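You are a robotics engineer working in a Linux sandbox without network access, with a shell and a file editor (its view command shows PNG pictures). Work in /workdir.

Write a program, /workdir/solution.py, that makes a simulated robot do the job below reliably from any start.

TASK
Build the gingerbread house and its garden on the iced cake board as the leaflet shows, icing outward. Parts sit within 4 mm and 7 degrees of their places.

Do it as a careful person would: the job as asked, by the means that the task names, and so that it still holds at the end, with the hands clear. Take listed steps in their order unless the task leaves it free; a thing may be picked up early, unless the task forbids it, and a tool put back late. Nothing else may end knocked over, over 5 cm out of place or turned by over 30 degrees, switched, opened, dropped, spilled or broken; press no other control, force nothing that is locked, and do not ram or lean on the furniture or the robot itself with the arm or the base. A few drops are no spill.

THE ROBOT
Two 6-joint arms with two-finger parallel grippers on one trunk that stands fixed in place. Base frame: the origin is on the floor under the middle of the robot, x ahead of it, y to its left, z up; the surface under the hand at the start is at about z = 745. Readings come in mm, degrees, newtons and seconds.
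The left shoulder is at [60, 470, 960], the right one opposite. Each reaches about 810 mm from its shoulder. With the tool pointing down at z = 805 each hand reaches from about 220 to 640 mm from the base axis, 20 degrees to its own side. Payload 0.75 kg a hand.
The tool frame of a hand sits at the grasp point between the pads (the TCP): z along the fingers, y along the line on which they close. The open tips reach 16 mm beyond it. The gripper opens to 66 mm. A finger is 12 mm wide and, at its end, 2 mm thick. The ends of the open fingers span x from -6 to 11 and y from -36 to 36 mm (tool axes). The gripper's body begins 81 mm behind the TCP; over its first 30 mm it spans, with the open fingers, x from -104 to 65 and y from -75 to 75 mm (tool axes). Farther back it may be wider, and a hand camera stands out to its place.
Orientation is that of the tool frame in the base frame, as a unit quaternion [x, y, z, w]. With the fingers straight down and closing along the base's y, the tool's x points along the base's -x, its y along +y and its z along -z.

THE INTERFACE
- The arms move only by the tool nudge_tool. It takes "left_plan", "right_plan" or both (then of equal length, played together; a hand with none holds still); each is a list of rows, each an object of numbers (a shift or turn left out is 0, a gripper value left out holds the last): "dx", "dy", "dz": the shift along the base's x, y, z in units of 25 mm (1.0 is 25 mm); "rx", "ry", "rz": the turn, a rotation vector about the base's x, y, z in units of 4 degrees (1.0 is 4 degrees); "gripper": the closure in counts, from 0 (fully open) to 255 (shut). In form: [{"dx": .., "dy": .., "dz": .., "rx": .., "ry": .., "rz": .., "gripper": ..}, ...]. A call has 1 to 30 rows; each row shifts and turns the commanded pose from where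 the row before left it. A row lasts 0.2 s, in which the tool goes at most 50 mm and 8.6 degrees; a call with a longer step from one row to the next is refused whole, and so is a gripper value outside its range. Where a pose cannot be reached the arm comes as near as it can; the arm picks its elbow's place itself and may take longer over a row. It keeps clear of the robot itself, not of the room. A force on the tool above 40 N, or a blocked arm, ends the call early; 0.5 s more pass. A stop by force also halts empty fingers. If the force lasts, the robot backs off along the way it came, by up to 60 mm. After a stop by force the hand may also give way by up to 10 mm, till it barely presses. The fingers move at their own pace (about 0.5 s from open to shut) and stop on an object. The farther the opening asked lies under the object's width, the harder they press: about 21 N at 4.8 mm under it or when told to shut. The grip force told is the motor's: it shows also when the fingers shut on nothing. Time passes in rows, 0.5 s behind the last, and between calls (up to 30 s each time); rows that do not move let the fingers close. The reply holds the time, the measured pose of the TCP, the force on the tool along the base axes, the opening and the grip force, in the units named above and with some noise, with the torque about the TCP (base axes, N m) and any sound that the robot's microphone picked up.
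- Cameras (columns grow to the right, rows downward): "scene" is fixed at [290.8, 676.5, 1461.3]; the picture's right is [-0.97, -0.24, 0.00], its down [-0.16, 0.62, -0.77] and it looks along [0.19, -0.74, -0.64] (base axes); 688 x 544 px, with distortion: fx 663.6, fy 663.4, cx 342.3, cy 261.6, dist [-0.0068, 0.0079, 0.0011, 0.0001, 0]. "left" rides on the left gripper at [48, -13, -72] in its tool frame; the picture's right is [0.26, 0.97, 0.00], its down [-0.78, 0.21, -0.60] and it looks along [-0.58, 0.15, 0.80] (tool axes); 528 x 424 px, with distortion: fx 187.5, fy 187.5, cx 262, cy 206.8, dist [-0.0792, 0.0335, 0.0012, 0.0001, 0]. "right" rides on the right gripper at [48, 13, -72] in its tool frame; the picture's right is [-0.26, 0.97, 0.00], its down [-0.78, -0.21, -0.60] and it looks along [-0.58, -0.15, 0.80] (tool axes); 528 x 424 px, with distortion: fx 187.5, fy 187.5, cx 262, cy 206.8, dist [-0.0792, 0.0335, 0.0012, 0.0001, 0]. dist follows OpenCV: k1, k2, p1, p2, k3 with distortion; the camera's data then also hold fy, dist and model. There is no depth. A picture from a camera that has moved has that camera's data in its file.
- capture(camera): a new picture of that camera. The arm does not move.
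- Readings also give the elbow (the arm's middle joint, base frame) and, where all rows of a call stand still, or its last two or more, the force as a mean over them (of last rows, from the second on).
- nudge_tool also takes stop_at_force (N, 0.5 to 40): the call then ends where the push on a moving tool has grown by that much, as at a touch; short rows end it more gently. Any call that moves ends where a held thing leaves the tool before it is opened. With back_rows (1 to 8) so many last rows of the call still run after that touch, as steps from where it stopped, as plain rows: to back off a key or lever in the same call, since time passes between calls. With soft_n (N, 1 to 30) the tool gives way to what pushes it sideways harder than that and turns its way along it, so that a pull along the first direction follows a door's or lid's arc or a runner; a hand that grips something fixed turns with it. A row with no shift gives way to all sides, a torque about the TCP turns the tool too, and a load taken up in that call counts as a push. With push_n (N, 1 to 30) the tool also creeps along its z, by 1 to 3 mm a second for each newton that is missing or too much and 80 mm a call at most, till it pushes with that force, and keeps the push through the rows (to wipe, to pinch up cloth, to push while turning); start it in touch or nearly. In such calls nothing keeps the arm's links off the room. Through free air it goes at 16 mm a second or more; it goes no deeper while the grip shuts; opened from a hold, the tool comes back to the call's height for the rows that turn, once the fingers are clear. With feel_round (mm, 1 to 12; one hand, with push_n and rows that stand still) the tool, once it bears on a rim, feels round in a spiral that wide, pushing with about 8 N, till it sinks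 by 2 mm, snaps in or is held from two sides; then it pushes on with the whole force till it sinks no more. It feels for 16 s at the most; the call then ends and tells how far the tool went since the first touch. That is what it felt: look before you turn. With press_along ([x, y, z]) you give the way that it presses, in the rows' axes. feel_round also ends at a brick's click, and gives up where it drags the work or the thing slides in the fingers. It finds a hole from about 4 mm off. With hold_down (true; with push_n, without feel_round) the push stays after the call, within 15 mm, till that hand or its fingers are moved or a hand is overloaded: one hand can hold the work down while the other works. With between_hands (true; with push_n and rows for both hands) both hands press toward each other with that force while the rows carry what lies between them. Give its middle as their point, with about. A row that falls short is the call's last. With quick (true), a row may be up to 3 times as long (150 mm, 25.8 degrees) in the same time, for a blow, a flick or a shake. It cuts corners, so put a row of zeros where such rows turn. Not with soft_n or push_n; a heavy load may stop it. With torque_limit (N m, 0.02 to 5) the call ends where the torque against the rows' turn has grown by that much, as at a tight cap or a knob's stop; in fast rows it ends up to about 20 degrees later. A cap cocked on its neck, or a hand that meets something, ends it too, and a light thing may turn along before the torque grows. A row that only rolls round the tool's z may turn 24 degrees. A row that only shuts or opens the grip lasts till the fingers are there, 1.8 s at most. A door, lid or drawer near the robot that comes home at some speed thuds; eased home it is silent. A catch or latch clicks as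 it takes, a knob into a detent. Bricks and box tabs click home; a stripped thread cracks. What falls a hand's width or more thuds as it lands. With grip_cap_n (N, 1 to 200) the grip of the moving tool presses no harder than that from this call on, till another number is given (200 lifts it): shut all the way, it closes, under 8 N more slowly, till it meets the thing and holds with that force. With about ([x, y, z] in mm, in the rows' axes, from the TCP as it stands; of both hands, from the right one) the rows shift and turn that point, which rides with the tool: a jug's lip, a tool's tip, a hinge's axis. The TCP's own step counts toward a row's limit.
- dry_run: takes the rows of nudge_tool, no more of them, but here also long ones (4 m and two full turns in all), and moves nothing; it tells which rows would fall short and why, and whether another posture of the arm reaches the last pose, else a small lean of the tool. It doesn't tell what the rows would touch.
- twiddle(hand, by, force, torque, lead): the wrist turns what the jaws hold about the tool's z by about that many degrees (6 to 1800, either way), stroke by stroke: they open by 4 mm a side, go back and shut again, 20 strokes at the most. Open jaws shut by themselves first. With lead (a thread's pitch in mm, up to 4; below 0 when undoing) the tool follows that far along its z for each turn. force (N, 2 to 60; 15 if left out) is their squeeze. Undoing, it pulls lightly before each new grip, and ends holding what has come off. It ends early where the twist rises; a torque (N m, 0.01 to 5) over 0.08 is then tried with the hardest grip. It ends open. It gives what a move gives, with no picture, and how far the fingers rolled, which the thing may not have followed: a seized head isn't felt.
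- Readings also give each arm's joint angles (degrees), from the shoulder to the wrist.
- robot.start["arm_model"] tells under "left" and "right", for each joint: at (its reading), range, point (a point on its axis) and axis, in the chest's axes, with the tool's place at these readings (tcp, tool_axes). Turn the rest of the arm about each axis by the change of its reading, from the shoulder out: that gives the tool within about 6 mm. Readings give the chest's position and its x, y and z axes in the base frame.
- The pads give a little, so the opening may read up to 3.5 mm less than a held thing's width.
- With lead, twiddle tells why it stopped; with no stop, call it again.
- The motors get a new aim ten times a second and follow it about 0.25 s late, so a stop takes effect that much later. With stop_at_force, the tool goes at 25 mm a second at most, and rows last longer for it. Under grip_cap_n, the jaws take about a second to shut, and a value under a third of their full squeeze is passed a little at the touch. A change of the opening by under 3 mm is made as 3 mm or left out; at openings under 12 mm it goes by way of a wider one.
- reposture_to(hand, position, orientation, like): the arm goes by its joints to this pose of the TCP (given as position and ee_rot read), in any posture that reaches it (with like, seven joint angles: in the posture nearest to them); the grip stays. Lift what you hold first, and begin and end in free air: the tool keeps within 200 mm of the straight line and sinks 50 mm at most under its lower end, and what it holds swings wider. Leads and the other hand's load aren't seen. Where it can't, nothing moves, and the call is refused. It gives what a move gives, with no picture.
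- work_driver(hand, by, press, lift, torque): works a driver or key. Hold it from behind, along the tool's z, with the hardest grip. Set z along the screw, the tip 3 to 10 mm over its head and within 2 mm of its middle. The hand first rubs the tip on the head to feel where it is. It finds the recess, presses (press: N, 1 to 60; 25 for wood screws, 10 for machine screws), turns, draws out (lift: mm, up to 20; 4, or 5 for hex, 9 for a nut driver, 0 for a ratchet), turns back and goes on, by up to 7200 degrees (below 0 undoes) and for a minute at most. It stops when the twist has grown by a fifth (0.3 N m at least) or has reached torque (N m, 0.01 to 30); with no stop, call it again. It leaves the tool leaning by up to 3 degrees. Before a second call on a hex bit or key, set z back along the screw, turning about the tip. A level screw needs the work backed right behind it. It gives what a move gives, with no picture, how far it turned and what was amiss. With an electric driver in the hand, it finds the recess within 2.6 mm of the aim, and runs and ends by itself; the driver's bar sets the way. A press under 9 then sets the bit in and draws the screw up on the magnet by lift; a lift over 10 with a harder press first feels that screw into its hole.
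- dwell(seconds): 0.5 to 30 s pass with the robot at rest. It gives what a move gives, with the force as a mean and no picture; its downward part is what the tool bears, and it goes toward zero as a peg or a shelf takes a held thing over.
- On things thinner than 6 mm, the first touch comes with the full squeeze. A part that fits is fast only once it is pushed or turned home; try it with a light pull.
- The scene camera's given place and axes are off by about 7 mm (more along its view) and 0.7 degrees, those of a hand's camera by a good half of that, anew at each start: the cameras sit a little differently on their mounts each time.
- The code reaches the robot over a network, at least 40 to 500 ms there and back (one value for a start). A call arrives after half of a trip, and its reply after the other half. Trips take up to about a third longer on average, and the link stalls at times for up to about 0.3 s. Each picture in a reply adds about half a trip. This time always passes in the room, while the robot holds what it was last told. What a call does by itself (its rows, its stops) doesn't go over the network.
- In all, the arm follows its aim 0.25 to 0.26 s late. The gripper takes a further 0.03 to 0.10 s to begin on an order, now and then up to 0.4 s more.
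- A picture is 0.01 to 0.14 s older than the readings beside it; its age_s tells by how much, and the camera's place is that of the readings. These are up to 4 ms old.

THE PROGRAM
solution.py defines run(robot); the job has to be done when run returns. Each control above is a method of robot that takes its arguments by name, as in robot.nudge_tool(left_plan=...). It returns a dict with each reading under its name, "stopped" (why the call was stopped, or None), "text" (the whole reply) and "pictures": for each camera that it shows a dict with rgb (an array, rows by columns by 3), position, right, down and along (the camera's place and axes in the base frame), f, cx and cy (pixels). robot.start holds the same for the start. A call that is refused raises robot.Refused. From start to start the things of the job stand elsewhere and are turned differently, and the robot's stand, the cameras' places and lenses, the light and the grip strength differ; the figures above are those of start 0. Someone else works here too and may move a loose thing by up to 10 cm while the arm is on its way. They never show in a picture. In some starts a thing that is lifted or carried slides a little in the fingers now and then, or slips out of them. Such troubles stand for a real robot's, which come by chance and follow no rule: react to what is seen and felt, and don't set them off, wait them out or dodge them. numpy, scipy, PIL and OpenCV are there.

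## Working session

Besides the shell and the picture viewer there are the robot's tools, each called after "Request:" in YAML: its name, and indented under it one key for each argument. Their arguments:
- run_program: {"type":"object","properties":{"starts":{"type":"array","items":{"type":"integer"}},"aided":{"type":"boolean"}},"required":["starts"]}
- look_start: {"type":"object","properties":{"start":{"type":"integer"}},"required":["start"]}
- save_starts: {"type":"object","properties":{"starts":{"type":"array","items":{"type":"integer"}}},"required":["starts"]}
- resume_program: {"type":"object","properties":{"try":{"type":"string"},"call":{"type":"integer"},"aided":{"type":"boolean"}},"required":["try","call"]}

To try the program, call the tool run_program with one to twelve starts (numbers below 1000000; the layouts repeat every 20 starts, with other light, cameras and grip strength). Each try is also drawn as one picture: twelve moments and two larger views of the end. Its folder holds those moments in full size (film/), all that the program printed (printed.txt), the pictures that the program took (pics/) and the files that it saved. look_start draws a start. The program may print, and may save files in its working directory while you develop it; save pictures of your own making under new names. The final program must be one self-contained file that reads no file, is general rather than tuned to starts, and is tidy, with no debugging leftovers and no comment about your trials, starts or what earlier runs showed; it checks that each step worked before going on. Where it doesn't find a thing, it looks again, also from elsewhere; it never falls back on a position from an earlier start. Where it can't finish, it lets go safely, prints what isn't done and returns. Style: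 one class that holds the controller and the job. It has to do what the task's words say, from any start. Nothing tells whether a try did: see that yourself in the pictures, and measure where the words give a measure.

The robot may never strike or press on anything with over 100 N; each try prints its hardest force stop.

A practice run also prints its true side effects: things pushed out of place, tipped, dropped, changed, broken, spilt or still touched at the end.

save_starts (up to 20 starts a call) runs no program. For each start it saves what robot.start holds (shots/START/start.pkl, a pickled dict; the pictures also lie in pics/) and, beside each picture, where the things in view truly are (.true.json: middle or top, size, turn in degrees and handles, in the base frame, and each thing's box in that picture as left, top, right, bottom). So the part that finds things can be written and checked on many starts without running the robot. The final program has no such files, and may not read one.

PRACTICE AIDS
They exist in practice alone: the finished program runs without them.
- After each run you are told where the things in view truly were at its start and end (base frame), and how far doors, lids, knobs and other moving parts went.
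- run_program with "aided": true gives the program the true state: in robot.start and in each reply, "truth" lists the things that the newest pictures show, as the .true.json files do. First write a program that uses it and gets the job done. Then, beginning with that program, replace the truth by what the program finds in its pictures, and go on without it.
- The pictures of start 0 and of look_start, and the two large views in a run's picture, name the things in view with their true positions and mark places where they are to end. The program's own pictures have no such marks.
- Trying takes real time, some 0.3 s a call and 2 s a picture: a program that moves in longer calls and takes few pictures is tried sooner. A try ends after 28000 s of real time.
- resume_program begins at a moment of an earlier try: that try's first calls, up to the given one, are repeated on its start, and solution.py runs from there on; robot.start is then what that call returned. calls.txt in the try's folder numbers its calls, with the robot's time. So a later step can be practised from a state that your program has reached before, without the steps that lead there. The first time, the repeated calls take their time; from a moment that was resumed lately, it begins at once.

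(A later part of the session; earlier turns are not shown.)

```bash
cd /workdir && cat src/h_job.py
```

```text
    # ---- handling

    def holder(self, part):
        return next((arm for arm in self.arms.values() if arm.held is part), None)

    def company(self, part, reach):
        """The part and the things near it."""
        middle = apply(world(part), part.form.middle)
        return [part] + [body for body in self.bodies if body.known and body is not part and body.form is not LEAFLET
                         and not self.holder(body) and box_distance(body.form.box, apply(inv(world(body)), middle)) < reach]

    def confirm(self, arm, part):
        """Looks at a part and its neighbours; one that is not seen where it was is missing."""
        if self.holder(part):
            if self.check_hold(self.holder(part), helpers=[arm]) is False:
                raise Setback(f"the {part.name} is not seen in the fingers")
            return
        bodies = self.company(part, 40)
        verdicts = self.look(arm, bodies)
        if verdicts[0] is False:
            self.lose(next((body for body, found in zip(bodies, verdicts) if body is part.parent and found is False), part))
            raise Setback(f"the {part.name} is not where it was")

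    def leave(self, arm):
        """Takes the hand out of a tight spot by the way that it came."""
        exit_, arm.exit = arm.exit, None
        if exit_ is not None:
            self.glide(arm, exit_, free=not arm.held)
            self.rest(arm)

    def let_go(self, arm):
        arm.held = None
        self.set_gap(arm, arm.grasp.width + PLAY)
        arm.exit = backed(world(arm.tool), arm.grasp.depth + 16)
        self.leave(arm)

    def grips(self, arm):
        return max(arm.grasp.width - 5, 1.5) < arm.gap < arm.grasp.width + 3

    def reach_for(self, arm, part, option, grip, press=0.0):
        """Brings the open fingers round a part, by sight, and shuts them on it."""
        def tool(back):
            return backed(world(part) @ option.G, back)

        pinch, standoff = [apply(option.G, PINCH)], option.depth + 14
        if doubt(self.belief, part, arm.tool, pinch) > 3:
            self.watch(arm, self.company(part, 40), arm.tool, pinch, good=1.5)
            self.confirm(arm, part)
        self.travel(arm, angles_for(arm, tool(standoff + 6)), option.width + PLAY, self.holder(part) is None)
        self.confirm(arm, part)
        arm.grasp, arm.exit, W = option, tool(standoff + 6), gauge(tool(0), [PINCH])
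        self.settle(arm, tool(standoff), W, 1.8)
        self.glide(arm, tool(0))
        self.settle(arm, tool(0), W, 1.1)
        if press:
            self.inch(arm, shifted(tool(0), -Z * press), W, free=False)
        self.set_gap(arm, 0, grip)
        if not self.grips(arm):
            self.let_go(arm)
            raise Setback(f"the fingers missed the {part.name}")

    def take_over(self, arm, part):
        """Notes that a part now rides with the arm, centred and squared up by its fingers."""
        H = inv(world(arm.tool)) @ world(part)
        by_faces = part.form.slabs and abs(H[1, 1]) > 0.7
        if by_faces:
            H = pose(PINCH) @ pose(R=rot(np.cross(H[:3, 1], Y) * np.sign(H[1, 1]))) @ pose(-PINCH) @ H
        middle = apply(H, part.kind.centre if part.form is LOLLIPOP else apply(inv(H), PINCH) * (X + Z if by_faces else Z))
        if not self.holder(part):
            part.haunts = [(part.parent, part.T)]
        set_frame(self.belief, part, shifted(H, -Y * middle[1]), six(1.0, 1.5), arm.tool)
        arm.held = part

    def check_hold(self, arm, bodies=(), helpers=()):
        """Sees how the part lies in the fingers now, and where some other things are; tells whether the part was found."""
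        if not self.grips(arm):
            raise Setback(f"the {arm.held.name} has slipped out")
        loosen(self.belief, arm.held, six(0.6, 0.8))
        views = [self.picture(camera) for camera in (*helpers, arm, None)]
        for view in views:
            self.examine(view, bodies)
        return self.follow(views, arm.held)

    def pick(self, part, option):
        arm = self.arms[option.hand]
        part.misses += 1
        if part.misses > 3:
            self.lose(part)
            part.ghosts, part.haunts, part.misses = part.ghosts + [world(part)], [], 0
            raise Setback(f"that was not the {part.name}")
        self.reach_for(arm, part, option, part.kind.grip)
        self.take_over(arm, part)
        part.misses = 0
        start, arm.exit = world(part), shifted(world(arm.tool), option.way * option.rise)
        self.leave(arm)
        self.check_hold(arm, self.company(part, 80)[1:])
        short = option.rise - (world(part) - start)[:3, 3] @ option.way
        if short > 8:
            self.glide(arm, shifted(world(arm.tool), option.way * short), free=False)

    def hand_over(self, part, option):
        giver, taker = self.holder(part), self.arms[option.hand]
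        self.travel(giver, angles_for(giver, option.meeting @ inv(part.T)))
        self.check_hold(giver)
        self.reach_for(taker, part, option, part.kind.grip)
        self.take_over(taker, part)
        taker.exit = None
        self.let_go(giver)
        self.check_hold(taker, helpers=[giver])

    def set_down(self, part, option):
        """Lays a part down for the time being."""
        arm = self.holder(part)
        self.travel(arm, angles_for(arm, shifted(option.T, Z * 34) @ inv(part.T)))
        self.check_hold(arm, self.company(part, 120)[1:])
        arm.exit = world(arm.tool)
        self.glide(arm, shifted(option.T, Z * 4) @ inv(part.T))
        self.inch(arm, shifted(option.T, -Z) @ inv(part.T), free=False)
        hang(self.belief, part, None)
        loosen(self.belief, part, six(2, 4))
        self.let_go(arm)

    def standing(self, part, seat):
        """How high a part's keys stand above a seat on the board, how far aside (in the seat's axes), and its angle to the seat."""
        D = inv(world(self.board) @ seat) @ world(part)
        D = min((D @ turn for turn in symmetries(part.kind)), key=lambda T: -np.trace(T))
        off, way = apply(D, part.kind.keys) - part.kind.keys, part.kind.way
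        angle = np.linalg.norm(rotvec(D[:3, :3])) if part.form.slabs else np.arccos(min(D[2, 2], 1))
        return Record(height=np.mean(off @ way), top=np.max(off @ way), aside=off.mean(0) * (way == 0), angle=angle)

    def sits(self, part, seat, drop=0):
        stands = self.standing(part, seat)
        return -4 < stands.top - drop < 2.8 and np.linalg.norm(stands.aside) < (3 if part.form is STICK else 5) and stands.angle < 6 * DEG

    def over_seat(self, part, height, aside=0):
        """The tool's pose that holds a part at a height above its seat."""
        return world(self.board) @ part.seat @ pose(part.kind.way * height + aside) @ inv(part.T)

    def sight(self, part, base):
        """Sees anew, by all cameras, how a part stands to the board and to the parts in their places; tells whether it was found."""
        for body in base[1:]:
            if body.place is not None:
                set_frame(self.belief, body, body.place, six(0.7, 0.4), self.board)
        loosen(self.belief, part, six(0.7, 1.0))
        loosen(self.belief, self.board, six([0.8, 0.8, 0.2], [0.05, 0.05, 0.4]))
        views = [self.picture(camera) for camera in (*self.arms.values(), None)]
        boards = [self.examine(view, base)[0] for view in views]
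        if False in boards and True not in boards:
            self.lose(self.board)
            raise Setback("the board is not where it was")
        return self.follow(views, part)

    def sight_well(self, arm, part, base, anew):
        """Has the other hand's camera watch a part that the arm holds over its seat, from elsewhere if it sees too little."""
        way_in = [s for rise in (0, part.kind.clear) for s in hand_solids(arm.hand, self.over_seat(part, rise), 30)]
        for again in range(3):
            self.watch(self.other(arm), [part] + base, self.board, part.kind.keys, way_in, anew=anew or again > 0)
            if self.sight(part, base) and doubt(self.belief, part, self.board, part.kind.keys) < 1.1 + 0.5 * again:
                break

    def lower(self, part, stop, aside, W):
        """Takes a part down to a height; where it is held back, it is pushed straight along its way. Tells whether it got there."""
        arm, kind, force = self.holder(part), part.kind, 0
        way = (world(self.board) @ part.seat)[:3, :3] @ kind.way
        while (before := self.standing(part, part.seat).height) > stop + 1:
            step = 1.5 if force else min(max(before - stop, 3), 8 if kind.engage + 8 < before < kind.clear - 5 else 4.5)
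            give = yielding(arm, apply(world(part), kind.keys.mean(0)), -way * force)
            self.inch(arm, self.over_seat(part, before - step, aside), W, False, give)
            stands = self.standing(part, part.seat)
            if before - stands.height > 1.3:
                aside, force = stands.aside if force else aside, 0
            elif force >= kind.push or stands.height < 1.5:
                return False
            else:
                force += 2.5
        return True

    def put(self, part, option):
        """Lowers a part into its place under the eyes of all cameras, and lets it go there.
        Where it does not go in, it is tried wherever the place is then most likely to be."""
        arm, kind, part.seat = self.holder(part), part.kind, option.seat
        spotter, way = self.other(arm), (world(self.board) @ part.seat)[:3, :3] @ kind.way
        self.travel(arm, angles_for(arm, self.over_seat(part, kind.clear + 22)))
        base = [self.board] + [body for body in self.company(part, kind.clear + 90)[1:] if body.parent is self.board]
        arm.exit, part.haunts = world(arm.tool), [(self.board, part.seat)]
        self.check_hold(arm, base)
        guesses, down = SCATTER @ np.eye(3)[kind.way == 0], False
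        for attempt in range(18):
            self.rest(arm)
            if not self.grips(arm):
                raise Setback(f"the {part.name} has slipped out")
            if attempt % 6 == 0:
                loosen(self.belief, part, self.freedom(part) * 0.15)
                self.sight_well(arm, part, base, attempt > 0)
                odds = (1 + np.sum(guesses ** 2, 1) / 4) ** -2
            else:
                self.sight(part, base)
            stands = self.standing(part, part.seat)
            if attempt and self.sits(part, part.seat, kind.drop):
                break
            hover = stands.height if attempt else kind.clear + 3
            if attempt and not down:
                hover += 4.5
                odds = odds * (1 - 0.92 * np.exp(-np.sum(((guesses - stands.aside) / kind.play) ** 4, 1)))
                self.inch(arm, shifted(world(arm.tool), way * 5), free=False)
            chance = np.exp(-np.sum(((guesses[:, None] - guesses) / kind.play) ** 2, 2)) @ odds
            aside = guesses[np.argmax(chance)] if stands.height > kind.engage - 5 else 0
            W = gauge(world(arm.tool), apply(part.T, kind.keys), way)
            self.settle(arm, self.over_seat(part, hover, aside), W, 0.85 if hover < kind.engage + 12 else 1.2, hover > kind.clear)
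            down = self.lower(part, kind.engage + 3.5 if hover > kind.engage + 12 else kind.drop or -3, aside, W)
        else:
            raise Setback(f"the {part.name} does not go in")
        if part.form is LOLLIPOP:
            self.settle(arm, self.over_seat(part, 0), gauge(world(arm.tool), [part.T[:3, 3]]), 0.8, False)
        hang(self.belief, part, self.board)
        part.T = shifted(part.T, -part.seat[:3, :3] @ kind.way * kind.drop)
        self.let_go(arm)
        self.check_seat(part, base, spotter)
        part.place = option.place

    def check_seat(self, part, base, spotter):
        """Sees that a part still sits in its seat with the hand off it; where it seems not to, looks again from elsewhere."""
        for again in range(3):
            if again:
                self.watch(spotter, [part] + base, self.board, part.kind.keys, anew=True)
            loosen(self.belief, part, six(1.0, 1.2))
            found = self.sight(part, base)
            if found is not False and self.sits(part, part.seat):
                return
        if found is False:
            self.lose(part)
        raise Setback(f"the {part.name} does not sit in its place")

    def slide(self, body, goal):
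        """Slides the empty board or a rack over the table to a pose."""
        for _ in range(4):
            start, (handle, grasps) = world(body), handle_grasps(body.form, self.rng)
            shift, turn = apart(start, goal)
            if shift < 12 and turn < 5 * DEG:
                return
            end = between(start, goal, min(1, 125 / shift))
            skew = np.abs(np.cross(grasps.lever @ start[:3, :3].T, unit(end[:3, 3] - start[:3, 3]))[:, 2])
            offers = [make_offer(arm, handle, grasps, start[None], Z, 0) for arm in self.arms.values()]
            for offer in offers:
                offer.cost = offer.cost + strain(offer.arm, end @ grasps.G) + skew / 30
            things, fixed = crowd(self.solids([body]) + BOUNDS), crowd(self.solids(self.family(body)) + BOUNDS)
            options = [o for offer in offers for o in free_options(offer, things, 6) if slack(hand_solids(o.hand, end @ o.G, 30), fixed) > 0]
            if not options:
                raise Setback(f"no grasp slides the {body.name}")
            option = min(options, key=lambda o: o.cost)
            arm = self.arms[option.hand]
            self.reach_for(arm, body, option, 25, press=2.5)
            grasp = inv(world(body)) @ world(arm.tool)
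            aim = shifted(end @ grasp, -Z * 1.5)
            self.glide(arm, aim, free=False)
            lag = (aim - world(arm.tool))[:3, 3] * (X + Y)
            self.inch(arm, shifted(aim, unit(lag) * min(np.linalg.norm(lag), 20)), free=False)
            self.rest(arm)
            moved = world(arm.tool) @ inv(grasp)
            body.T = flat(*moved[:2, 3], yaw_of(moved), start[2, 3])
            loosen(self.belief, body, six([5, 5, 0], [0, 0, 3]))
            self.let_go(arm)
            self.glide(arm, backed(world(arm.tool), 25), 15)
            self.confirm(arm, body)

    # ---- planning

    def give_offers(self, kind, grasps, T, arms=None):
        """Each arm's offer to bring a part to its seat at pose T."""
        way = T[:3, :3] @ kind.way
        seats = shifted(T, way * kind.drop) @ symmetries(kind)
        return [make_offer(arm, kind, grasps, seats, way, kind.clear + 22) for arm in arms or self.arms.values()]

    def take_offers(self, kind, grasps, T, seated=False):
        """Each arm's offer to take up a part that has pose T, maybe in a seat on the board."""
        way, rise = (T[:3, :3] @ kind.way, kind.clear + 22) if seated else (Z, 44 if kind.form.slabs else 34)
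        return [make_offer(arm, kind, grasps, T[None], way, rise) for arm in self.arms.values()]

    def held_grasp(self, arm):
        return Record(hand=arm.hand, G=inv(arm.held.T), width=arm.grasp.width, depth=arm.grasp.depth, cost=0)

    def stopover(self, part, gives, things, keep_off=()):
        """Options that lay a part down where it can be taken up with one of the grasps that give it, if any are named."""
        kind, arm, turns = part.kind, self.holder(part), symmetries(part.kind)
        grasps = gathered(kind, [self.held_grasp(arm)]) if arm else sample_grasps(kind, self.rng, 9000)
        if not arm:
            usable = np.any([np.isfinite(offer.cost[0]) for offer in self.take_offers(kind, grasps, world(part))], 0)
            grasps = chosen(grasps, np.flatnonzero(usable)[:250])
        onward = [(self.arms[hand], gathered(kind, [o for o in gives if o.hand == hand])) for hand in {o.hand for o in gives}]
        spots = []
        for T in resting_poses(kind, world(self.board), self.front, things, self.rng, keep_off):
            offers = [make_offer(taker, kind, later, T @ turns, Z, 34) for taker, later in onward]
            spots.append((min([offer.cost.min() for offer in offers] or [abs(T[1, 3] + 200) / 200]), T, offers))
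        takes, best = [] if arm else self.take_offers(kind, grasps, world(part)), None
        for cost, T, offers in sorted(spots, key=lambda spot: spot[0])[:60]:
            limit = best[-1].cost if best else np.inf
            if cost > limit - 1.5:
                break
            cost = min([o.cost for offer in offers for o in free_options(offer, things, 3)] or [np.inf if offers else cost])
            if cost < limit:
                lays = [make_offer(giver, kind, grasps, T @ turns, Z, 34) for giver in ([arm] if arm else self.arms.values())]
                plan = cheapest([[None, o] for o in free_options(lays[0], things, 3)] if arm else
                                [direct_options(take, lay, things, limit - cost) for take, lay in zip(takes, lays)])
                if plan:
                    plan[-1].cost += cost
                    best = cheapest([best, plan])
        if best:
            vars(best[-1]).update(place=None, seat=None, cost=best[-1].cost + STOPOVER_COST)
        return best

    def free_places(self, name):
        return [place for place in dict(STEPS)[name] if not any(part.place is place for part in self.parts(name))]

    def plan(self, part, place):
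        """Options that bring a part to a place on the board, or nearer to it: one to take it, and one for each grasp after that."""
        kind, board, arm = part.kind, world(self.board), self.holder(part)
        things, grasps = crowd(self.solids([part]) + BOUNDS), sample_grasps(kind, self.rng)
        gives = self.give_offers(kind, grasps, board @ place)
        if arm:
            held, takes = [self.held_grasp(arm)], []
            plan = cheapest([None, o] for o in free_options(self.give_offers(kind, gathered(kind, held), board @ place, [arm])[0], things))
        else:
            held, takes = [], self.take_offers(kind, grasps, world(part), part.parent is self.board)
            plan = cheapest(direct_options(take, give, things) for take, give in zip(takes, gives))
        if cost_of(plan) > 5.5 and (kind.form.slabs or kind.form is STICK):
            takes, gives = ([o for offer in offers for o in free_options(offer, things, 120, 320, kind.form.radius / 4)] for offers in (takes, gives))
            plan = cheapest([plan, relay_options(self.arms, kind, held + takes, gives, things, self.rng)])
        elif cost_of(plan) > 5.5 and (not plan or part.stopovers < 2):
            gives = [o for offer in gives for o in free_options(offer, things)]
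            plan = cheapest([plan, gives and self.stopover(part, gives, things)])
        if plan and not hasattr(plan[-1], "place"):
            T = inv(board) @ plan[-1].T
            plan[-1].place, plan[-1].seat = place, shifted(T, -T[:3, :3] @ kind.way * kind.drop)
        return plan

    def carry_out(self, part, plan):
        if not plan:
            raise Setback(f"no grasp brings the {part.name} to its place")
        if not self.holder(part):
            self.pick(part, plan[0])
        for option in plan[1:]:
            arm = self.holder(part)
            if apart(inv(part.T), arm.grasp.G)[0] > 7:
                arm.grasp.G = inv(part.T)
                raise Setback(f"the {part.name} has slid in the fingers")
            if option.hand != arm.hand:
                self.hand_over(part, option)
        part.stopovers += plan[-1].place is None
        if plan[-1].seat is None:
            self.set_down(part, plan[-1])
        else:
            self.put(part, plan[-1])

    def access(self, board, name, place):
        """What it costs to give a part into a place last of its step, with the board at that pose and grasps to spare."""
        built = [solid(BOARD, board)] + [s for s in self.solids() if s.form is LEAFLET]
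        for step, places in STEPS[:[step for step, _ in STEPS].index(name) + 1]:
            built += [solid(KINDS[step].form, board @ other) for other in places if other is not place]
        offers = self.give_offers(KINDS[name], sample_grasps(KINDS[name], self.rng, 1000), board @ place)
        costs = [o.cost + 0.7 * (o.hand == "left") for offer in offers for o in free_options(offer, crowd(built), 4, 60, 15)]
        return sorted(costs + [12] * 3)[2]

    def room_for(self, body, goal):
        """How much room the other boards and racks, with what they bear, leave a thing on its way to a pose."""
        fixed = [s for s in self.solids(self.family(body)) if not s.body.kind or s.body.parent]
        return slack(lane(body.form, world(body), goal)[1:], crowd(fixed + BOUNDS, -np.inf), 15)

    def working_pose(self):
        """A pose of the board, not far from its own, in which all places are within easy reach."""
        start, tasks = world(self.board), [(name, place) for name, places in STEPS[4:] for place in places]
        pulls = np.linspace(0, max(start[0, 3] - self.front - 65, 0), 6)
        moves = sorted(itertools.product(-pulls, np.arange(-180, 181, 30), [0]), key=np.linalg.norm)
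        best, least = start, np.inf
        for move in moves:
            board = shifted(start, move)
            bother, worst = np.linalg.norm(move) / 160 + 0.6 * any(move), 0
            if bother + 0.8 > least:
                break
            room = self.room_for(self.board, board) if any(move) else 15
            bother += np.inf if room < 3 else (15 - room) / 20
            for task in list(tasks):
                if bother + worst >= least:
                    break
                cost = self.access(board, *task)
                if cost > worst:
                    worst, tasks = cost, [task] + [other for other in tasks if other is not task]
            if bother + worst < least:
                best, least = board, bother + worst
        return best

    def reach_cost(self, part, move=0):
        grasps = sample_grasps(part.kind, self.rng, 800)
        return min(offer.cost.min() for offer in self.take_offers(part.kind, grasps, shifted(world(part), move)))

    def rack_pose(self, rack):
        """The nearest pose of a rack in which all that it bears is within easy reach."""
        start, parts = world(rack), self.family(rack)[1:]
        axis = start[:3, 1] * -np.sign(start[0, 1])
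        for pull, way in itertools.product(range(25, 130, 15), (axis, -X)):
            goal = shifted(start, way * pull)
            if self.room_for(rack, goal) > 2 and all(self.reach_cost(part, way * (pull - 12)) < EASY for part in parts):
                return goal
        return start

    # ---- the job

    def fetch(self, body, goal):
        """Slides a thing to a pose, having laid aside the sweets that are in its way."""
        if apart(world(body), goal)[0] < 12:
            return
        way = lane(body.form, world(body), goal)
        for part in self.bodies:
            if part.kind and part.parent is None and slack([solid(part.form, world(part), margin=10)], crowd(way[1:], -np.inf)) < 0:
                plan = self.stopover(part, [], crowd(self.solids([part]) + BOUNDS), way)
                if plan:
                    self.carry_out(part, plan)
        self.slide(body, goal)

    def recover(self):
        """Frees the hands after a setback and finds what is missing."""
        for arm in self.arms.values():
            if arm.held and not self.grips(arm):
                self.lose(arm.held)
            if arm.exit is not None and not arm.held:
                self.set_gap(arm, arm.grasp.width + PLAY)
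            self.leave(arm)
        self.find_missing()

    def lay_down(self):
        """Empties the hands onto a free spot."""
        for part in [arm.held for arm in self.arms.values() if arm.held]:
            self.carry_out(part, self.stopover(part, [], crowd(self.solids([part]) + BOUNDS)))

    def next_task(self):
        """The part and the place that are due, or None."""
        for name, _ in STEPS:
            parts = self.parts(name)
            for part in parts:
                if part.place is None and part.parent is self.board:
                    part.place = next((place for place in self.free_places(name) if self.sits(part, place)), None)
            free = self.free_places(name)
            if free:
                if len(free) > 1 and name not in self.orders:
                    self.orders[name] = max(free, key=lambda place: self.access(world(self.board), name, place))
                part = min((part for part in parts if part.place is None), key=lambda part: (not self.holder(part), part.parent is not self.board))
                return part, self.orders[name] if len(free) > 1 else free[0]
        return None

    def inspect(self):
        """Looks the work over from several sides; a part that bears no other and is off its place is due again."""
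        parts = self.family(self.board)[1:]
        points, weight, verdicts = np.array([apply(world(part), part.form.middle) for part in parts]), np.ones(len(parts)), []
        for part in parts:
            set_frame(self.belief, part, part.place, six(1.5, 2.0), self.board)
        for _ in range(3):
            view, seen = self.overlook(points, weight)
            weight *= 1 - 0.85 * seen
            verdicts.append(self.examine(view, [self.board] + parts)[1:])
        for part, found in zip(parts, zip(*verdicts)):
            gone = False in found and True not in found
            if part.kind.colour in ("ginger", "green"):
                if gone or not self.sits(part, part.place):
                    print(f"The {part.name} may have shifted.")
            elif gone:
                self.lose(part)
            elif not self.sits(part, part.place):
                part.place = None

    def advance(self):
        """Does the next piece of the job; tells whether there was one."""
        self.recover()
        if not self.homes:
            self.homes = [(body, world(body)) for body in self.bodies if body.name.endswith("rack")]
            self.front = min(apply(s.T, s.form.balls[:, :3])[:, 0].min() for s in self.solids())
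        if not self.board_ready:
            self.lay_down()
            self.board_goal = self.working_pose() if self.board_goal is None else self.board_goal
            self.fetch(self.board, self.board_goal)
            self.board_ready = True
        task = self.next_task()
        if task:
            part, place = task
            if any(part.parent is rack for rack, _ in self.homes) and self.reach_cost(part) > EASY:
                self.fetch(part.parent, self.rack_pose(part.parent))
            self.carry_out(part, self.plan(part, place))
            self.inspected = False
            return True
        for rack, home in self.homes:
            if apart(world(rack), home)[0] > 35:
                self.fetch(rack, home)
        if self.inspected:
            return False
        self.inspect()
        self.inspected = True
        return True

    def build(self):
        """Goes on with the job as long as it gets anywhere, and ends with the hands empty and clear."""
        most, patience = 0, PATIENCE
        while patience:
            try:
                if not self.advance():
                    break
            except Setback as setback:
                print(f"Setback: {setback}.")
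            placed = sum(body.place is not None for body in self.bodies)
            most, patience = max(most, placed), PATIENCE if placed > most else patience - 1
        for action in [self.lay_down] * 3 + [lambda arm=arm: self.retire(arm) for arm in self.arms.values()] * 2:
            try:
                action()
            except Setback as setback:
                print(f"Setback: {setback}.")
        undone = [body.name for body in self.bodies if body.kind and body.place is None]
        print("Not in place: " + ", ".join(undone) + "." if undone else "The house and its garden are built.")


def run(robot):
    Builder(robot).build()
```

```bash
cd /workdir && cat src/g_robot.py
```

```text
# ---------------------------------------------------------------- the controller and the job

class Setback(Exception):
    """A step did not work out; the job goes on from what is then seen and held."""


def read_angles(hand, reply):
    """An arm's joint angles, refined by the finer readings of its tool's and its elbow's places."""
    q = np.delete(reply[hand + "_joint angles"], 2) * JOINT_SIGN[hand] * DEG
    T, points, axes = chain(hand, q)
    fine = 0.04 * DEG
    J = np.r_[np.cross(axes, T[:3, 3] - points).T / 0.05, np.cross(axes, points[2] - points).T * [1, 1, 0, 0, 0, 0] / 0.1,
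              axes.T / fine, np.eye(6) / fine]
    turn = rotvec(Rotation.from_quat(reply[hand + "_ee_rot"]).as_matrix() @ T[:3, :3].T)
    miss = np.r_[(reply[hand + "_position"] - T[:3, 3]) / 0.05, (reply[hand + "_elbow"] - points[2]) / 0.1, turn / fine, np.zeros(6)]
    return q + np.linalg.lstsq(J, miss, rcond=None)[0]


PATIENCE = 14  # how many tries in a row may bring no part into its place
SCATTER = np.mgrid[-6:6.1:0.6, -6:6.1:0.6].reshape(2, -1).T  # where a place may truly be, from where it is seen
STIFFNESS = 1000.0 * np.array([43, 265, 227, 25, 37, 10])  # of the joints, in N mm per radian
AIM_NOISE = six(0.5, 0.17)
BAND_DOUBT = DEG * np.array([0.03, 0.1, 0.12, 0.1, 0.12, 0.08, 0.02, 0.07, 0.06, 0.05, 0.06, 0.05])


def friction_band(arm, q):
    """By how much the joints stand beyond their aims: in the middle, and how far friction keeps them off it."""
    load = levers(arm.hand, q)
    middle = np.array([0, -0.15, 0.26, 0, 0.07, 0]) + load * [0, 1.67, 0, 2.3, 3, 0]
    half = np.array([0.17, 0.36, 0.38, 0.25, 0.25, 0.22]) + np.abs(load) * [0, 0.85, 0, 0, 0, 0]
    return middle * DEG + arm.band[:6], np.maximum(half * DEG + arm.band[6:], 0.03 * DEG)


def tool_jacobian(hand, q):
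    """How the tool is nudged by each joint."""
    T, points, axes = chain(hand, q)
    return adjoint(inv(T)) @ np.c_[np.cross(points, axes), axes].T


def yielding(arm, point, force):
    """By how much the joints give way as the hand presses on a point with a force."""
    _, points, axes = chain(arm.hand, arm.q)
    return np.cross(axes, point - points) @ force / STIFFNESS


def joint_scatter(arm):
    """The covariance of the motors' aims."""
    A = np.linalg.inv(tool_jacobian(arm.hand, arm.q)) * AIM_NOISE
    return A @ A.T + np.eye(6) * (0.03 * DEG) ** 2


def learn_band(arm, miss, sense):
    """Corrects the friction band by what the joints that slid in that sense missed; what was learnt elsewhere fades."""
    keep, arm.band_at = np.exp(-np.linalg.norm(arm.q - arm.band_at) / (30 * DEG)), arm.q
    arm.band, P = arm.band * keep, arm.band_P * keep ** 2 + np.diag(BAND_DOUBT ** 2) * (1.01 - keep ** 2)
    slid = sense != 0
    H = np.c_[np.eye(6), -np.diag(sense)][slid]
    gain = P @ H.T @ np.linalg.inv(H @ P @ H.T + joint_scatter(arm)[slid][:, slid])
    arm.band, arm.band_P = arm.band + gain @ np.clip(miss[slid], -0.6 * DEG, 0.6 * DEG), P - gain @ H @ P


def gauge(tool, points, way=Z):
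    """Turns a nudge of the tool into the errors that count: those of points that ride with it, less so along way."""
    across = (np.eye(3) - 0.65 * np.outer(way, way)) @ tool[:3, :3] / np.sqrt(len(points))
    return np.vstack([across @ adjoint(pose(-p))[:3] for p in points] + [np.eye(6)[3:] * 22])


def fine_step(arm, T, W):
    """The joint steps toward pose T, of only those joints that do more good than their scatter does harm."""
    A, error, scatter = W @ tool_jacobian(arm.hand, arm.q), W @ offset(world(arm.tool), T), joint_scatter(arm)
    steps = []
    for used in list(itertools.product((0, 1), repeat=6))[1:]:
        B = A * used
        step = np.linalg.solve(B.T @ B + np.eye(6) * 25, B.T @ error)
        steps.append((np.sum(np.square(error - B @ step)) + np.trace(B @ scatter @ B.T), step))
    return min(steps, key=lambda pair: pair[0])[1]


class Builder:
    def __init__(self, robot):
        self.robot, self.rng, self.belief = robot, np.random.default_rng(0), new_belief()
        self.arms, self.bodies, self.orders, self.reply = {}, [], {}, robot.start
        self.front, self.homes, self.board_goal, self.board_ready, self.inspected = 300, [], None, False, False
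        self.overseer = new_frame(self.belief, camera_pose(robot.start["pictures"]["scene"]), six([6, 6, 12], 0.6))
        for hand in HANDS:
            view, q = make_view(robot.start["pictures"][hand]), read_angles(hand, robot.start)
            mount = inv(forward(hand, q)) @ view.T
            arm = self.arms[hand] = new_arm(self.belief, hand, q, mount)
            vars(arm).update(given_mount=mount, lens=view, gap=robot.start[hand + "_finger_gap"], held=None, grasp=None, exit=None,
                             aim=None, band=np.zeros(12), band_P=np.diag(BAND_DOUBT ** 2), band_at=q)
            view.frame = arm.camera
            fingers = [new_frame(self.belief, pose(Y * side * arm.gap / 2), six(0, 0), arm.tool, form=FINGERS[side], colour="finger")
                       for side in (-1, 1)]
            fit(self.belief, [view], fingers, list, blurs=(9, 6, 4, 2.5, 1.5))
        self.board = self.add_body("board", BOARD, "icing")
        self.add_body("leaflet", LEAFLET, "white")
        for name, (form, contents) in HOLDERS.items():
            base = self.add_body(name, form, "wood")
            for part, T in contents:
                self.add_body(part, KINDS[part].form, KINDS[part].colour, base, T)
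        for name, places in STEPS:
            for _ in places[len(self.parts(name)):]:
                self.add_body(name, KINDS[name].form, KINDS[name].colour)

    def add_body(self, name, form, colour, parent=None, T=np.eye(4)):
        sigma = six([2, 0.6, 0.3], [1.5, 0.2, 0.4]) if form.slabs else six([0.5, 0.4, 1.5], [0.3, 0.5, 0])
        self.bodies.append(new_frame(self.belief, T, sigma, parent, name=name, form=form, colour=colour, kind=KINDS.get(name),
                                     known=False, last=None, haunts=[], ghosts=[], misses=0, place=None, seat=None, stopovers=0))
        return self.bodies[-1]

    def parts(self, name):
        return [body for body in self.bodies if body.name == name]

    # ---- moving

    def other(self, arm):
        return self.arms[HANDS[arm.hand == "left"]]

    def command(self, arm, control, **arguments):
        """Calls a control that moves the arm, and notes the readings; tells whether it was accepted."""
        try:
            self.reply = control(**arguments)
        except self.robot.Refused:
            return False
        for hand, each in self.arms.items():
            set_angles(self.belief, each, read_angles(hand, self.reply))
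            each.gap = self.reply[hand + "_finger_gap"]
        if self.reply["stopped"]:
            arm.aim = None
            raise Setback(f"the {arm.hand} arm was stopped: {self.reply['stopped']}")
        return True

    def take_aim(self, arm, aim):
        """Gives the motors a new aim near the present posture: by the joints, or by a row where that is refused."""
        T = forward(arm.hand, aim)
        if not self.command(arm, self.robot.reposture_to, hand=arm.hand, position=T[:3, 3].tolist(),
                            orientation=Rotation.from_matrix(T[:3, :3]).as_quat().tolist(), like=list(self.reply[arm.hand + "_joint angles"])):
            self.send(arm, [aim, aim])
        arm.aim = aim

    def rest(self, arm):
        """Aims the motors so that the arm neither creeps nor presses."""
        aim = arm.q - friction_band(arm, arm.q)[0]
        if arm.aim is None or np.abs(aim - arm.aim).max() > 0.45 * DEG:
            self.take_aim(arm, aim)

    def send(self, arm, aims, gap=None, **more):
        """Plays joint aims as rows, one or more for each."""
        rows, T = [], forward(arm.hand, arm.q if arm.aim is None else arm.aim)
        for aim in aims:
            goal = forward(arm.hand, aim)
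            step = np.r_[(goal[:3, 3] - T[:3, 3]) / 25, rotvec(goal[:3, :3] @ T[:3, :3].T) / (4 * DEG)]
            count = int(max(np.linalg.norm(step[:3]), np.linalg.norm(step[3:])) / 1.95) + 1
            rows += [dict(zip(("dx", "dy", "dz", "rx", "ry", "rz"), (step / count).tolist())) for _ in range(count)]
            T = goal
        if gap is not None:
            rows[0]["gripper"] = int(np.clip(round((65.9 - gap) / 0.2555), 0, 255)) if gap > 0 else 255
        arm.aim = aims[-1]
        for first in range(0, len(rows), 30):
            if not self.command(arm, self.robot.nudge_tool, **{arm.hand + "_plan": rows[first:first + 30]}, **more):
                arm.aim = None
                raise Setback(f"the {arm.hand} arm refused to move")

    def set_gap(self, arm, gap, force=GRIP):
        """Opens or shuts the fingers while the arm stands still."""
        self.rest(arm)
        self.send(arm, [arm.aim] * (3 if gap else 7), gap, grip_cap_n=force)

    def inch(self, arm, T, W=None, free=True, give=0):
        """One small step toward tool pose T, aiming ahead by what friction holds back and by what the joints are to give.
        In free air it learns how much the friction is, and stops at anything in the way."""
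        start, step = arm.q, fine_step(arm, T, gauge(T, [PINCH], np.zeros(3)) if W is None else W)
        if leeway(start + step).min() < -7 * DEG:
            raise Setback(f"the {arm.hand} arm does not reach")
        sense = np.sign(step) * (np.abs(step) > 0.025 * DEG)
        goal, (middle, half) = start + step * np.abs(sense), friction_band(arm, start)
        self.take_aim(arm, goal - middle + half * sense + give)
        before, wanted, now = (forward(arm.hand, q)[:3, 3] for q in (start, goal, arm.q))
        if free and (wanted - now) @ unit(wanted - before) > 10:
            self.rest(arm)
            raise Setback(f"something is in the way of the {arm.hand} hand")
        learn_band(arm, arm.q - goal, sense * (np.abs(step) > 0.05 * DEG) * free)

    def glide(self, arm, T, pace=10.0, W=None, free=True):
        """Moves the tool straight to pose T in steps of about pace mm, the first one shorter."""
        start = world(arm.tool)
        shift, turn = apart(start, T)
        count = int((shift + 110 * turn) / pace + 1.5)
        for k in range(1, count + 1):
            self.inch(arm, between(start, T, (k - 0.6) / (count - 0.6)), W, free)

    def settle(self, arm, T, W, within, free=True):
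        """Brings the tool to pose T, correcting till the gauge shows no more than that."""
        for attempt in range(7):
            if np.linalg.norm(W @ offset(world(arm.tool), T)) < within * (1 + attempt / 12):
                break
            self.glide(arm, T, W=W, free=free)

    def travel(self, arm, goal, gap=None, make_way=True):
        """Takes the arm to joint readings by a free route; the other one makes way if it has to and may."""
        other = self.other(arm)
        if make_way and slack(carried_solids(arm, goal), crowd(carried_solids(other, other.q), -np.inf), 35) < 35:
            self.retire(other)
        self.rest(arm)
        if gap is not None and gap > arm.gap + 1:
            self.set_gap(arm, gap)
        route = find_route(arm, goal, self.obstacles(arm), self.rng)
        if route is None and make_way:
            self.retire(other)
        for keep in (16, 9, 4):
            route = route or find_route(arm, goal, self.obstacles(arm), self.rng, keep)
        if route is None:
            raise Setback(f"no free way for the {arm.hand} arm")
        aims = []
        for a, b in zip([arm.q] + route, route):
            shift, turn = apart(forward(arm.hand, a), forward(arm.hand, b))
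            count = int(max(shift / 32, max(turn, np.abs(b - a).max()) / (6 * DEG))) + 2
            share = np.arange(count + 1) / count
            for q in a + np.outer(share - 0.6 * np.sin(2 * np.pi * share) / (2 * np.pi), b - a):
                middle, half = friction_band(arm, q)
                aims.append(q - middle + half * np.clip((b - a) / (0.2 * DEG), -1, 1))
        self.send(arm, aims + aims[-1:] * 2 + [goal - middle], gap)

    def retire(self, arm):
        """Draws an arm back to its own side."""
        home = DEG * np.array([30 if arm.hand == "left" else -30, -24, 112, 0, 80, np.clip(arm.q[5] / DEG, -120, 120)])
        if np.abs(arm.q - home)[:5].max() > 5 * DEG:
            self.travel(arm, home, make_way=False)

    # ---- seeing

    def solids(self, without=()):
        return [solid(body.form, world(body), body.colour, body) for body in self.bodies
                if body.known and not any(body is left_out for left_out in without)]

    def scene(self):
        loose = self.solids([arm.held for arm in self.arms.values()])
        return loose + [part for arm in self.arms.values() for part in carried_solids(arm, arm.q)]

    def obstacles(self, arm):
        other = self.other(arm)
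        return crowd(self.solids([arm.held, other.held]) + carried_solids(other, other.q) + self.unknown() + BOUNDS)

    def picture(self, arm=None):
        """A view from an arm's camera, or else from the scene camera."""
        camera = arm.hand if arm else "scene"
        view = make_view(self.robot.capture(camera=camera)["pictures"][camera])
        if arm:
            set_angles(self.belief, arm, inverse(arm.hand, view.T @ inv(arm.given_mount)))
        else:
            loosen(self.belief, self.overseer, six(0.3, 0.02))
        view.frame = arm.camera if arm else self.overseer
        view.T = world(view.frame)
        return view

    def freedom(self, body):
        """The nudges by which a thing may have shifted unseen: in the fingers, on what bears it, or not at all in its place."""
        upright = np.abs(world(body)[2, :3]) > 0.9
        if self.holder(body):
            return (adjoint(inv(body.T) @ pose(PINCH)) * six([10, 0.3, 10], [1, 6, 1])).T
        return six(np.where(upright, 0.5, 6), np.where(upright, 4, 0.3)) * (body.place is None)

    def examine(self, view, bodies):
        """Fits bodies to a view. One whose outline is not found is sought farther round; failing that, it keeps its pose.
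        Tells for each whether it was found, or None if it is out of sight."""
        verdicts, bodies, astray = {}, list(bodies), None
        for body in bodies:
            loosen(self.belief, body, self.freedom(body) * 0.04 * (body.parent is None))
        while bodies:
            kept = snapshot(self.belief)
            wide = [id(body) in (astray or ()) for body in bodies]
            for body in itertools.compress(bodies, wide):
                loosen(self.belief, body, self.freedom(body))
            groups, spare = careful_fit(self.belief, [view], bodies, self.scene), []
            for body, widely in zip(bodies, wide):
                good, sought = body.sighting = support(groups, body)
                spare.append(good / sought - (0.65 if widely else 0.5) if sought >= 10 else -1 * widely)
                verdicts[id(body)] = None if sought < 10 and not widely else bool(spare[-1] >= 0)
            if min(spare) >= 0:
                break
            restore(self.belief, kept)
            if astray is None:
                astray = [id(body) for body, left in zip(bodies, spare) if left < 0 and self.freedom(body).any()]
                if astray:
                    continue
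            del bodies[int(np.argmin(spare))]
        view.T = world(view.frame)
        return list(verdicts.values())

    def follow(self, views, part):
        """Fits a part that is being handled to several views at once. As it may have slid, it is also sought farther round and
        lower down, and taken to be there if that fits clearly better. Tells whether it was found, or None if it is out of sight."""
        kept, trials, arm = snapshot(self.belief), [], self.holder(part)
        wide, down = self.freedom(part) if arm else six(4, 4), world(arm.tool)[2, :3] * [-1, 0, -1] if arm else 0
        for slide, share in [(0, 0), (0, 1)] + [(slide, 0.3) for slide in (5, 10, 16, 23) if arm and slide < part.form.radius]:
            restore(self.belief, kept)
            part.T = shifted(part.T, unit(down) * slide) if slide else part.T
            loosen(self.belief, part, wide * share)
            good, sought = support((fit if slide else careful_fit)(self.belief, views, [part], self.scene))
            trials.append((2 * good - sought - bool(share) * (5 + 0.03 * sought), good, sought, snapshot(self.belief)))
            if good > 0.9 * sought:
                break
        self.trials = trials
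        _, good, sought, best = max(trials, key=lambda trial: trial[0])
        found = None if sought < 10 else good > 0.5 * sought
        restore(self.belief, best if found else kept)
        return found

    def look(self, arm, bodies):
        return self.examine(self.picture(arm), bodies)

    def watch(self, arm, bodies, other, points, keep_off=(), good=0.6, anew=False):
        """Takes an arm to where its camera tells best how the first body's points lie against another frame; keeps it off some solids."""
        def left_at(q):
            kept, before = snapshot(self.belief), arm.q
            set_angles(self.belief, arm, q)
            loosen(self.belief, part, self.freedom(part) * 0.25 * bool(self.holder(part)))
            left = foreseen_doubt(self.belief, arm.lens, bodies, self.scene(), part, other, points)
            arm.q = before
            restore(self.belief, kept)
            return left

        part, things = bodies[0], crowd(self.obstacles(arm).solids + list(keep_off))
        target = apply(world(part), np.mean(points, 0))
        choices = [(left_at(arm.q) / good + 10 * anew, arm.q)] if slack(carried_solids(arm, arm.q), things, 20) >= 20 else []
        if not choices or choices[0][0] > 1:
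            sides = [unit(world(arm.camera)[:3, 3] - target) * anew]
            for q, cost, side in itertools.islice((each for each in viewpoints(arm, target, self.rng) if max(sides @ each[2]) < 0.95), 160):
                if slack(carried_solids(arm, q), things, 28) >= 28:
                    choices.append((left_at(q) / good + 0.05 * cost, q))
                    sides.append(side)
                if len(choices) > 18:
                    break
        if not choices:
            raise Setback(f"no place for the {arm.hand} camera")
        q = min(choices, key=lambda choice: choice[0])[1]
        if q is not arm.q:
            self.travel(arm, q, make_way=False)

    def overlook(self, points, weight):
        """A view from where a hand's camera has the most of some weighted points in sight, and how well it shows each."""
        best, most = None, -np.inf
        for arm in [arm for arm in self.arms.values() if not arm.held] or self.arms.values():
            things = crowd(self.solids([arm.held]) + self.unknown() + BOUNDS)
            for target in self.rng.choice(points, 4, p=weight / weight.sum()):
                free = ((q, cost) for q, cost, _ in viewpoints(arm, target, self.rng, 170, 420, 500)
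                        if slack(carried_solids(arm, q), things, 28) >= 28)
                for q, cost in itertools.islice(free, 0, 24, 3):
                    arm.lens.T = forward(arm.hand, true_angles(arm, q)) @ arm.camera.T
                    seen = clearness(arm.lens, carried_solids(arm, q) + self.solids([arm.held]), points)
                    merit = seen @ weight / weight.sum() - 0.02 * cost
                    if merit > most:
                        best, most = (arm, q, seen), merit
        if best is None:
            raise Setback("no place to look from")
        arm, q, seen = best
        self.travel(arm, q)
        return self.picture(arm), seen

    def unknown(self):
        """The room that missing boards and racks may take up with what they bear."""
        lost = [body for body in self.bodies if not body.known and not body.kind]
        if any(body.last is None for body in lost):
            return UNKNOWN
        return [solid(member.form, world(member)) for body in lost for member in self.family(body)]

    # ---- finding

    def family(self, body):
        return [body] + [other for other in self.bodies if other.parent is body]

    def lose(self, body):
        """Notes that a thing, with all that it bears, is not where it was believed to be."""
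        if self.holder(body):
            self.holder(body).held = None
        else:
            body.haunts = [(body.parent, body.T)]
        hang(self.belief, body, None)
        body.last, body.place = world(body)[:3, 3], None
        for member in self.family(body):
            member.known = False

    def level(self, places):
        """The height of what bears things at some places."""
        z = np.full(len(places), TABLE)
        for s in self.solids():
            if s.form is BOARD or s.form is CANDY_BOARD:
                p, top = apply(inv(s.T), lifted(places[:, :2], 0)), s.form.slabs[0].box[1]
                z[np.all(np.abs(p[:, :2]) < top[:2], 1)] = s.T[2, 3] + top[2]
        return z

    def try_pose(self, view, body, parent, T):
        """Fits a missing thing to a view from pose T on, which changes the belief.
        Tells how many points of its outline were found and were looked for, and what share of it is in sight."""
        upright, members = np.abs(T[2, :3]) > 0.9, self.family(body)
        set_frame(self.belief, body, T, six(2.5, 2.5) if parent else six(np.where(upright, 1.2, 40), np.where(upright, 20, 0.3)), parent)
        groups = fit(self.belief, [view], members, self.scene, (8, 5, 4, 2.5))
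        good, sought = support(groups)
        if body.form is LOLLIPOP and groups:
            stem = groups[0].good[groups[0].colours == "white"]
            good = min(good, int(sought * stem.sum() / max(len(stem), 12) * 1.3))
        points = self.rng.choice(np.concatenate([apply(world(member), member.form.balls[:, :3]) for member in members]), 100)
        others = [s for s in self.scene() if not any(s.body is member for member in members)]
        return good, sought, np.mean(in_sight(view, others, points))

    def candidates(self, view, body, reach):
        """The poses on the table, within reach of its last place, in which a missing thing has the right colours in a view."""
        known = explained(view, self.scene() + [solid(NEAR_BEADS, world(self.board), "pink")] * self.board.known)
        area = np.array(PART_AREA if body.kind else LEAFLET_AREA if body.form is LEAFLET else HOLDER_AREA)
        if body.last is not None:
            area[:, :2] = np.clip(body.last[:2] + np.array([[-reach], [reach]]), *PART_AREA[:, :2])
        found = []
        for rest in lying_poses(body.form):
            probe = make_probe([solid(member.form, rest if member is body else rest @ member.T) for member in self.family(body)], self.rng)
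            ring = ring_round(body.form, rest, self.rng) if body.kind else None
            found += [(score, flat(*place, self.level(place[None])[0]) @ rest)
                      for place, score in spot(view, probe, ring, known, self.level, area, self.rng)]
        found = sorted((pair for pair in found if all(apart(pair[1], T)[0] > 40 for T in body.ghosts)), key=lambda pair: -pair[0])
        return [T for score, T in found[:8 if body.form is LEAFLET else 4] if score > max(0.12, found[0][0] / 2)]

    def seek(self, view, body, enough, reach):
        """Looks for a missing thing in a view, of whose outline enough has to be found; else gives places where it may be."""
        trials, leads, best, most = body.haunts + [(None, T) for T in self.candidates(view, body, reach)], [], None, 0
        for member in self.family(body):
            member.known = True
        for parent, T in trials:
            for turn in (0, np.pi) if body.name in HOLDERS else (0,):
                kept = snapshot(self.belief)
                good, sought, shown = self.try_pose(view, body, parent, T @ flat(0, 0, turn, 0))
                if good >= max(enough * sought, 9 if body.kind else 60) and shown > 0.6 and 2 * good - sought > most:
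                    best, most = snapshot(self.belief), 2 * good - sought
                promising = good >= max(0.5 * sought, 5 if body.kind else 30)
                leads += [world(body)[:3, 3]] * promising
                restore(self.belief, kept)
                if not promising:
                    break
        if best:
            restore(self.belief, best)
        for member in self.family(body):
            member.known = best is not None
        view.T = world(view.frame)
        return [] if best else leads

    def hunt(self, bodies):
        """Looks for missing things, by turns from the scene camera and from ever new places of the hands."""
        def near(places, reach):
            return np.any([np.linalg.norm((points - place)[:, :2], axis=1) < reach for place in places] or [False], 0)

        points = lifted(np.mgrid[250:780:35, -600:440:35].reshape(2, -1).T, TABLE + 15)
        unseen, leads = 1.0 + 20 * near([body.last for body in bodies if body.last is not None], 130) + 0 * points[:, 0], []
        for look in range(24):
            if all(body.known for body in bodies):
                return
            if look == 1:
                for arm in self.arms.values():
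                    self.retire(arm)
            if look and look % 2 == 0:
                view, seen = self.overlook(points, unseen * (1 + 25 * near(leads, 40 if bodies[0].kind else 110)))
                unseen *= 1 - 0.85 * seen
            else:
                view = self.picture()
            self.examine(view, [s.body for s in self.solids() if not self.holder(s.body)])
            for body in bodies:
                if not body.known:
                    body.ghosts = body.ghosts if look < 14 else []
                    leads += self.seek(view, body, (0.9 if body.form is LEAFLET else 0.78) - 0.007 * look, 125 + 2 * look ** 2)
        raise Setback(" and ".join(body.name for body in bodies if not body.known) + " not found")

    def find_missing(self):
        """Finds the big things first, and the red gumdrop last, when no lollipop can be taken for it."""
        lost = [body for body in self.bodies if not body.known and body.parent is None]
        for rank in range(3):
            self.hunt([body for body in lost if bool(body.kind) + (body.name == "red gumdrop") == rank])
```

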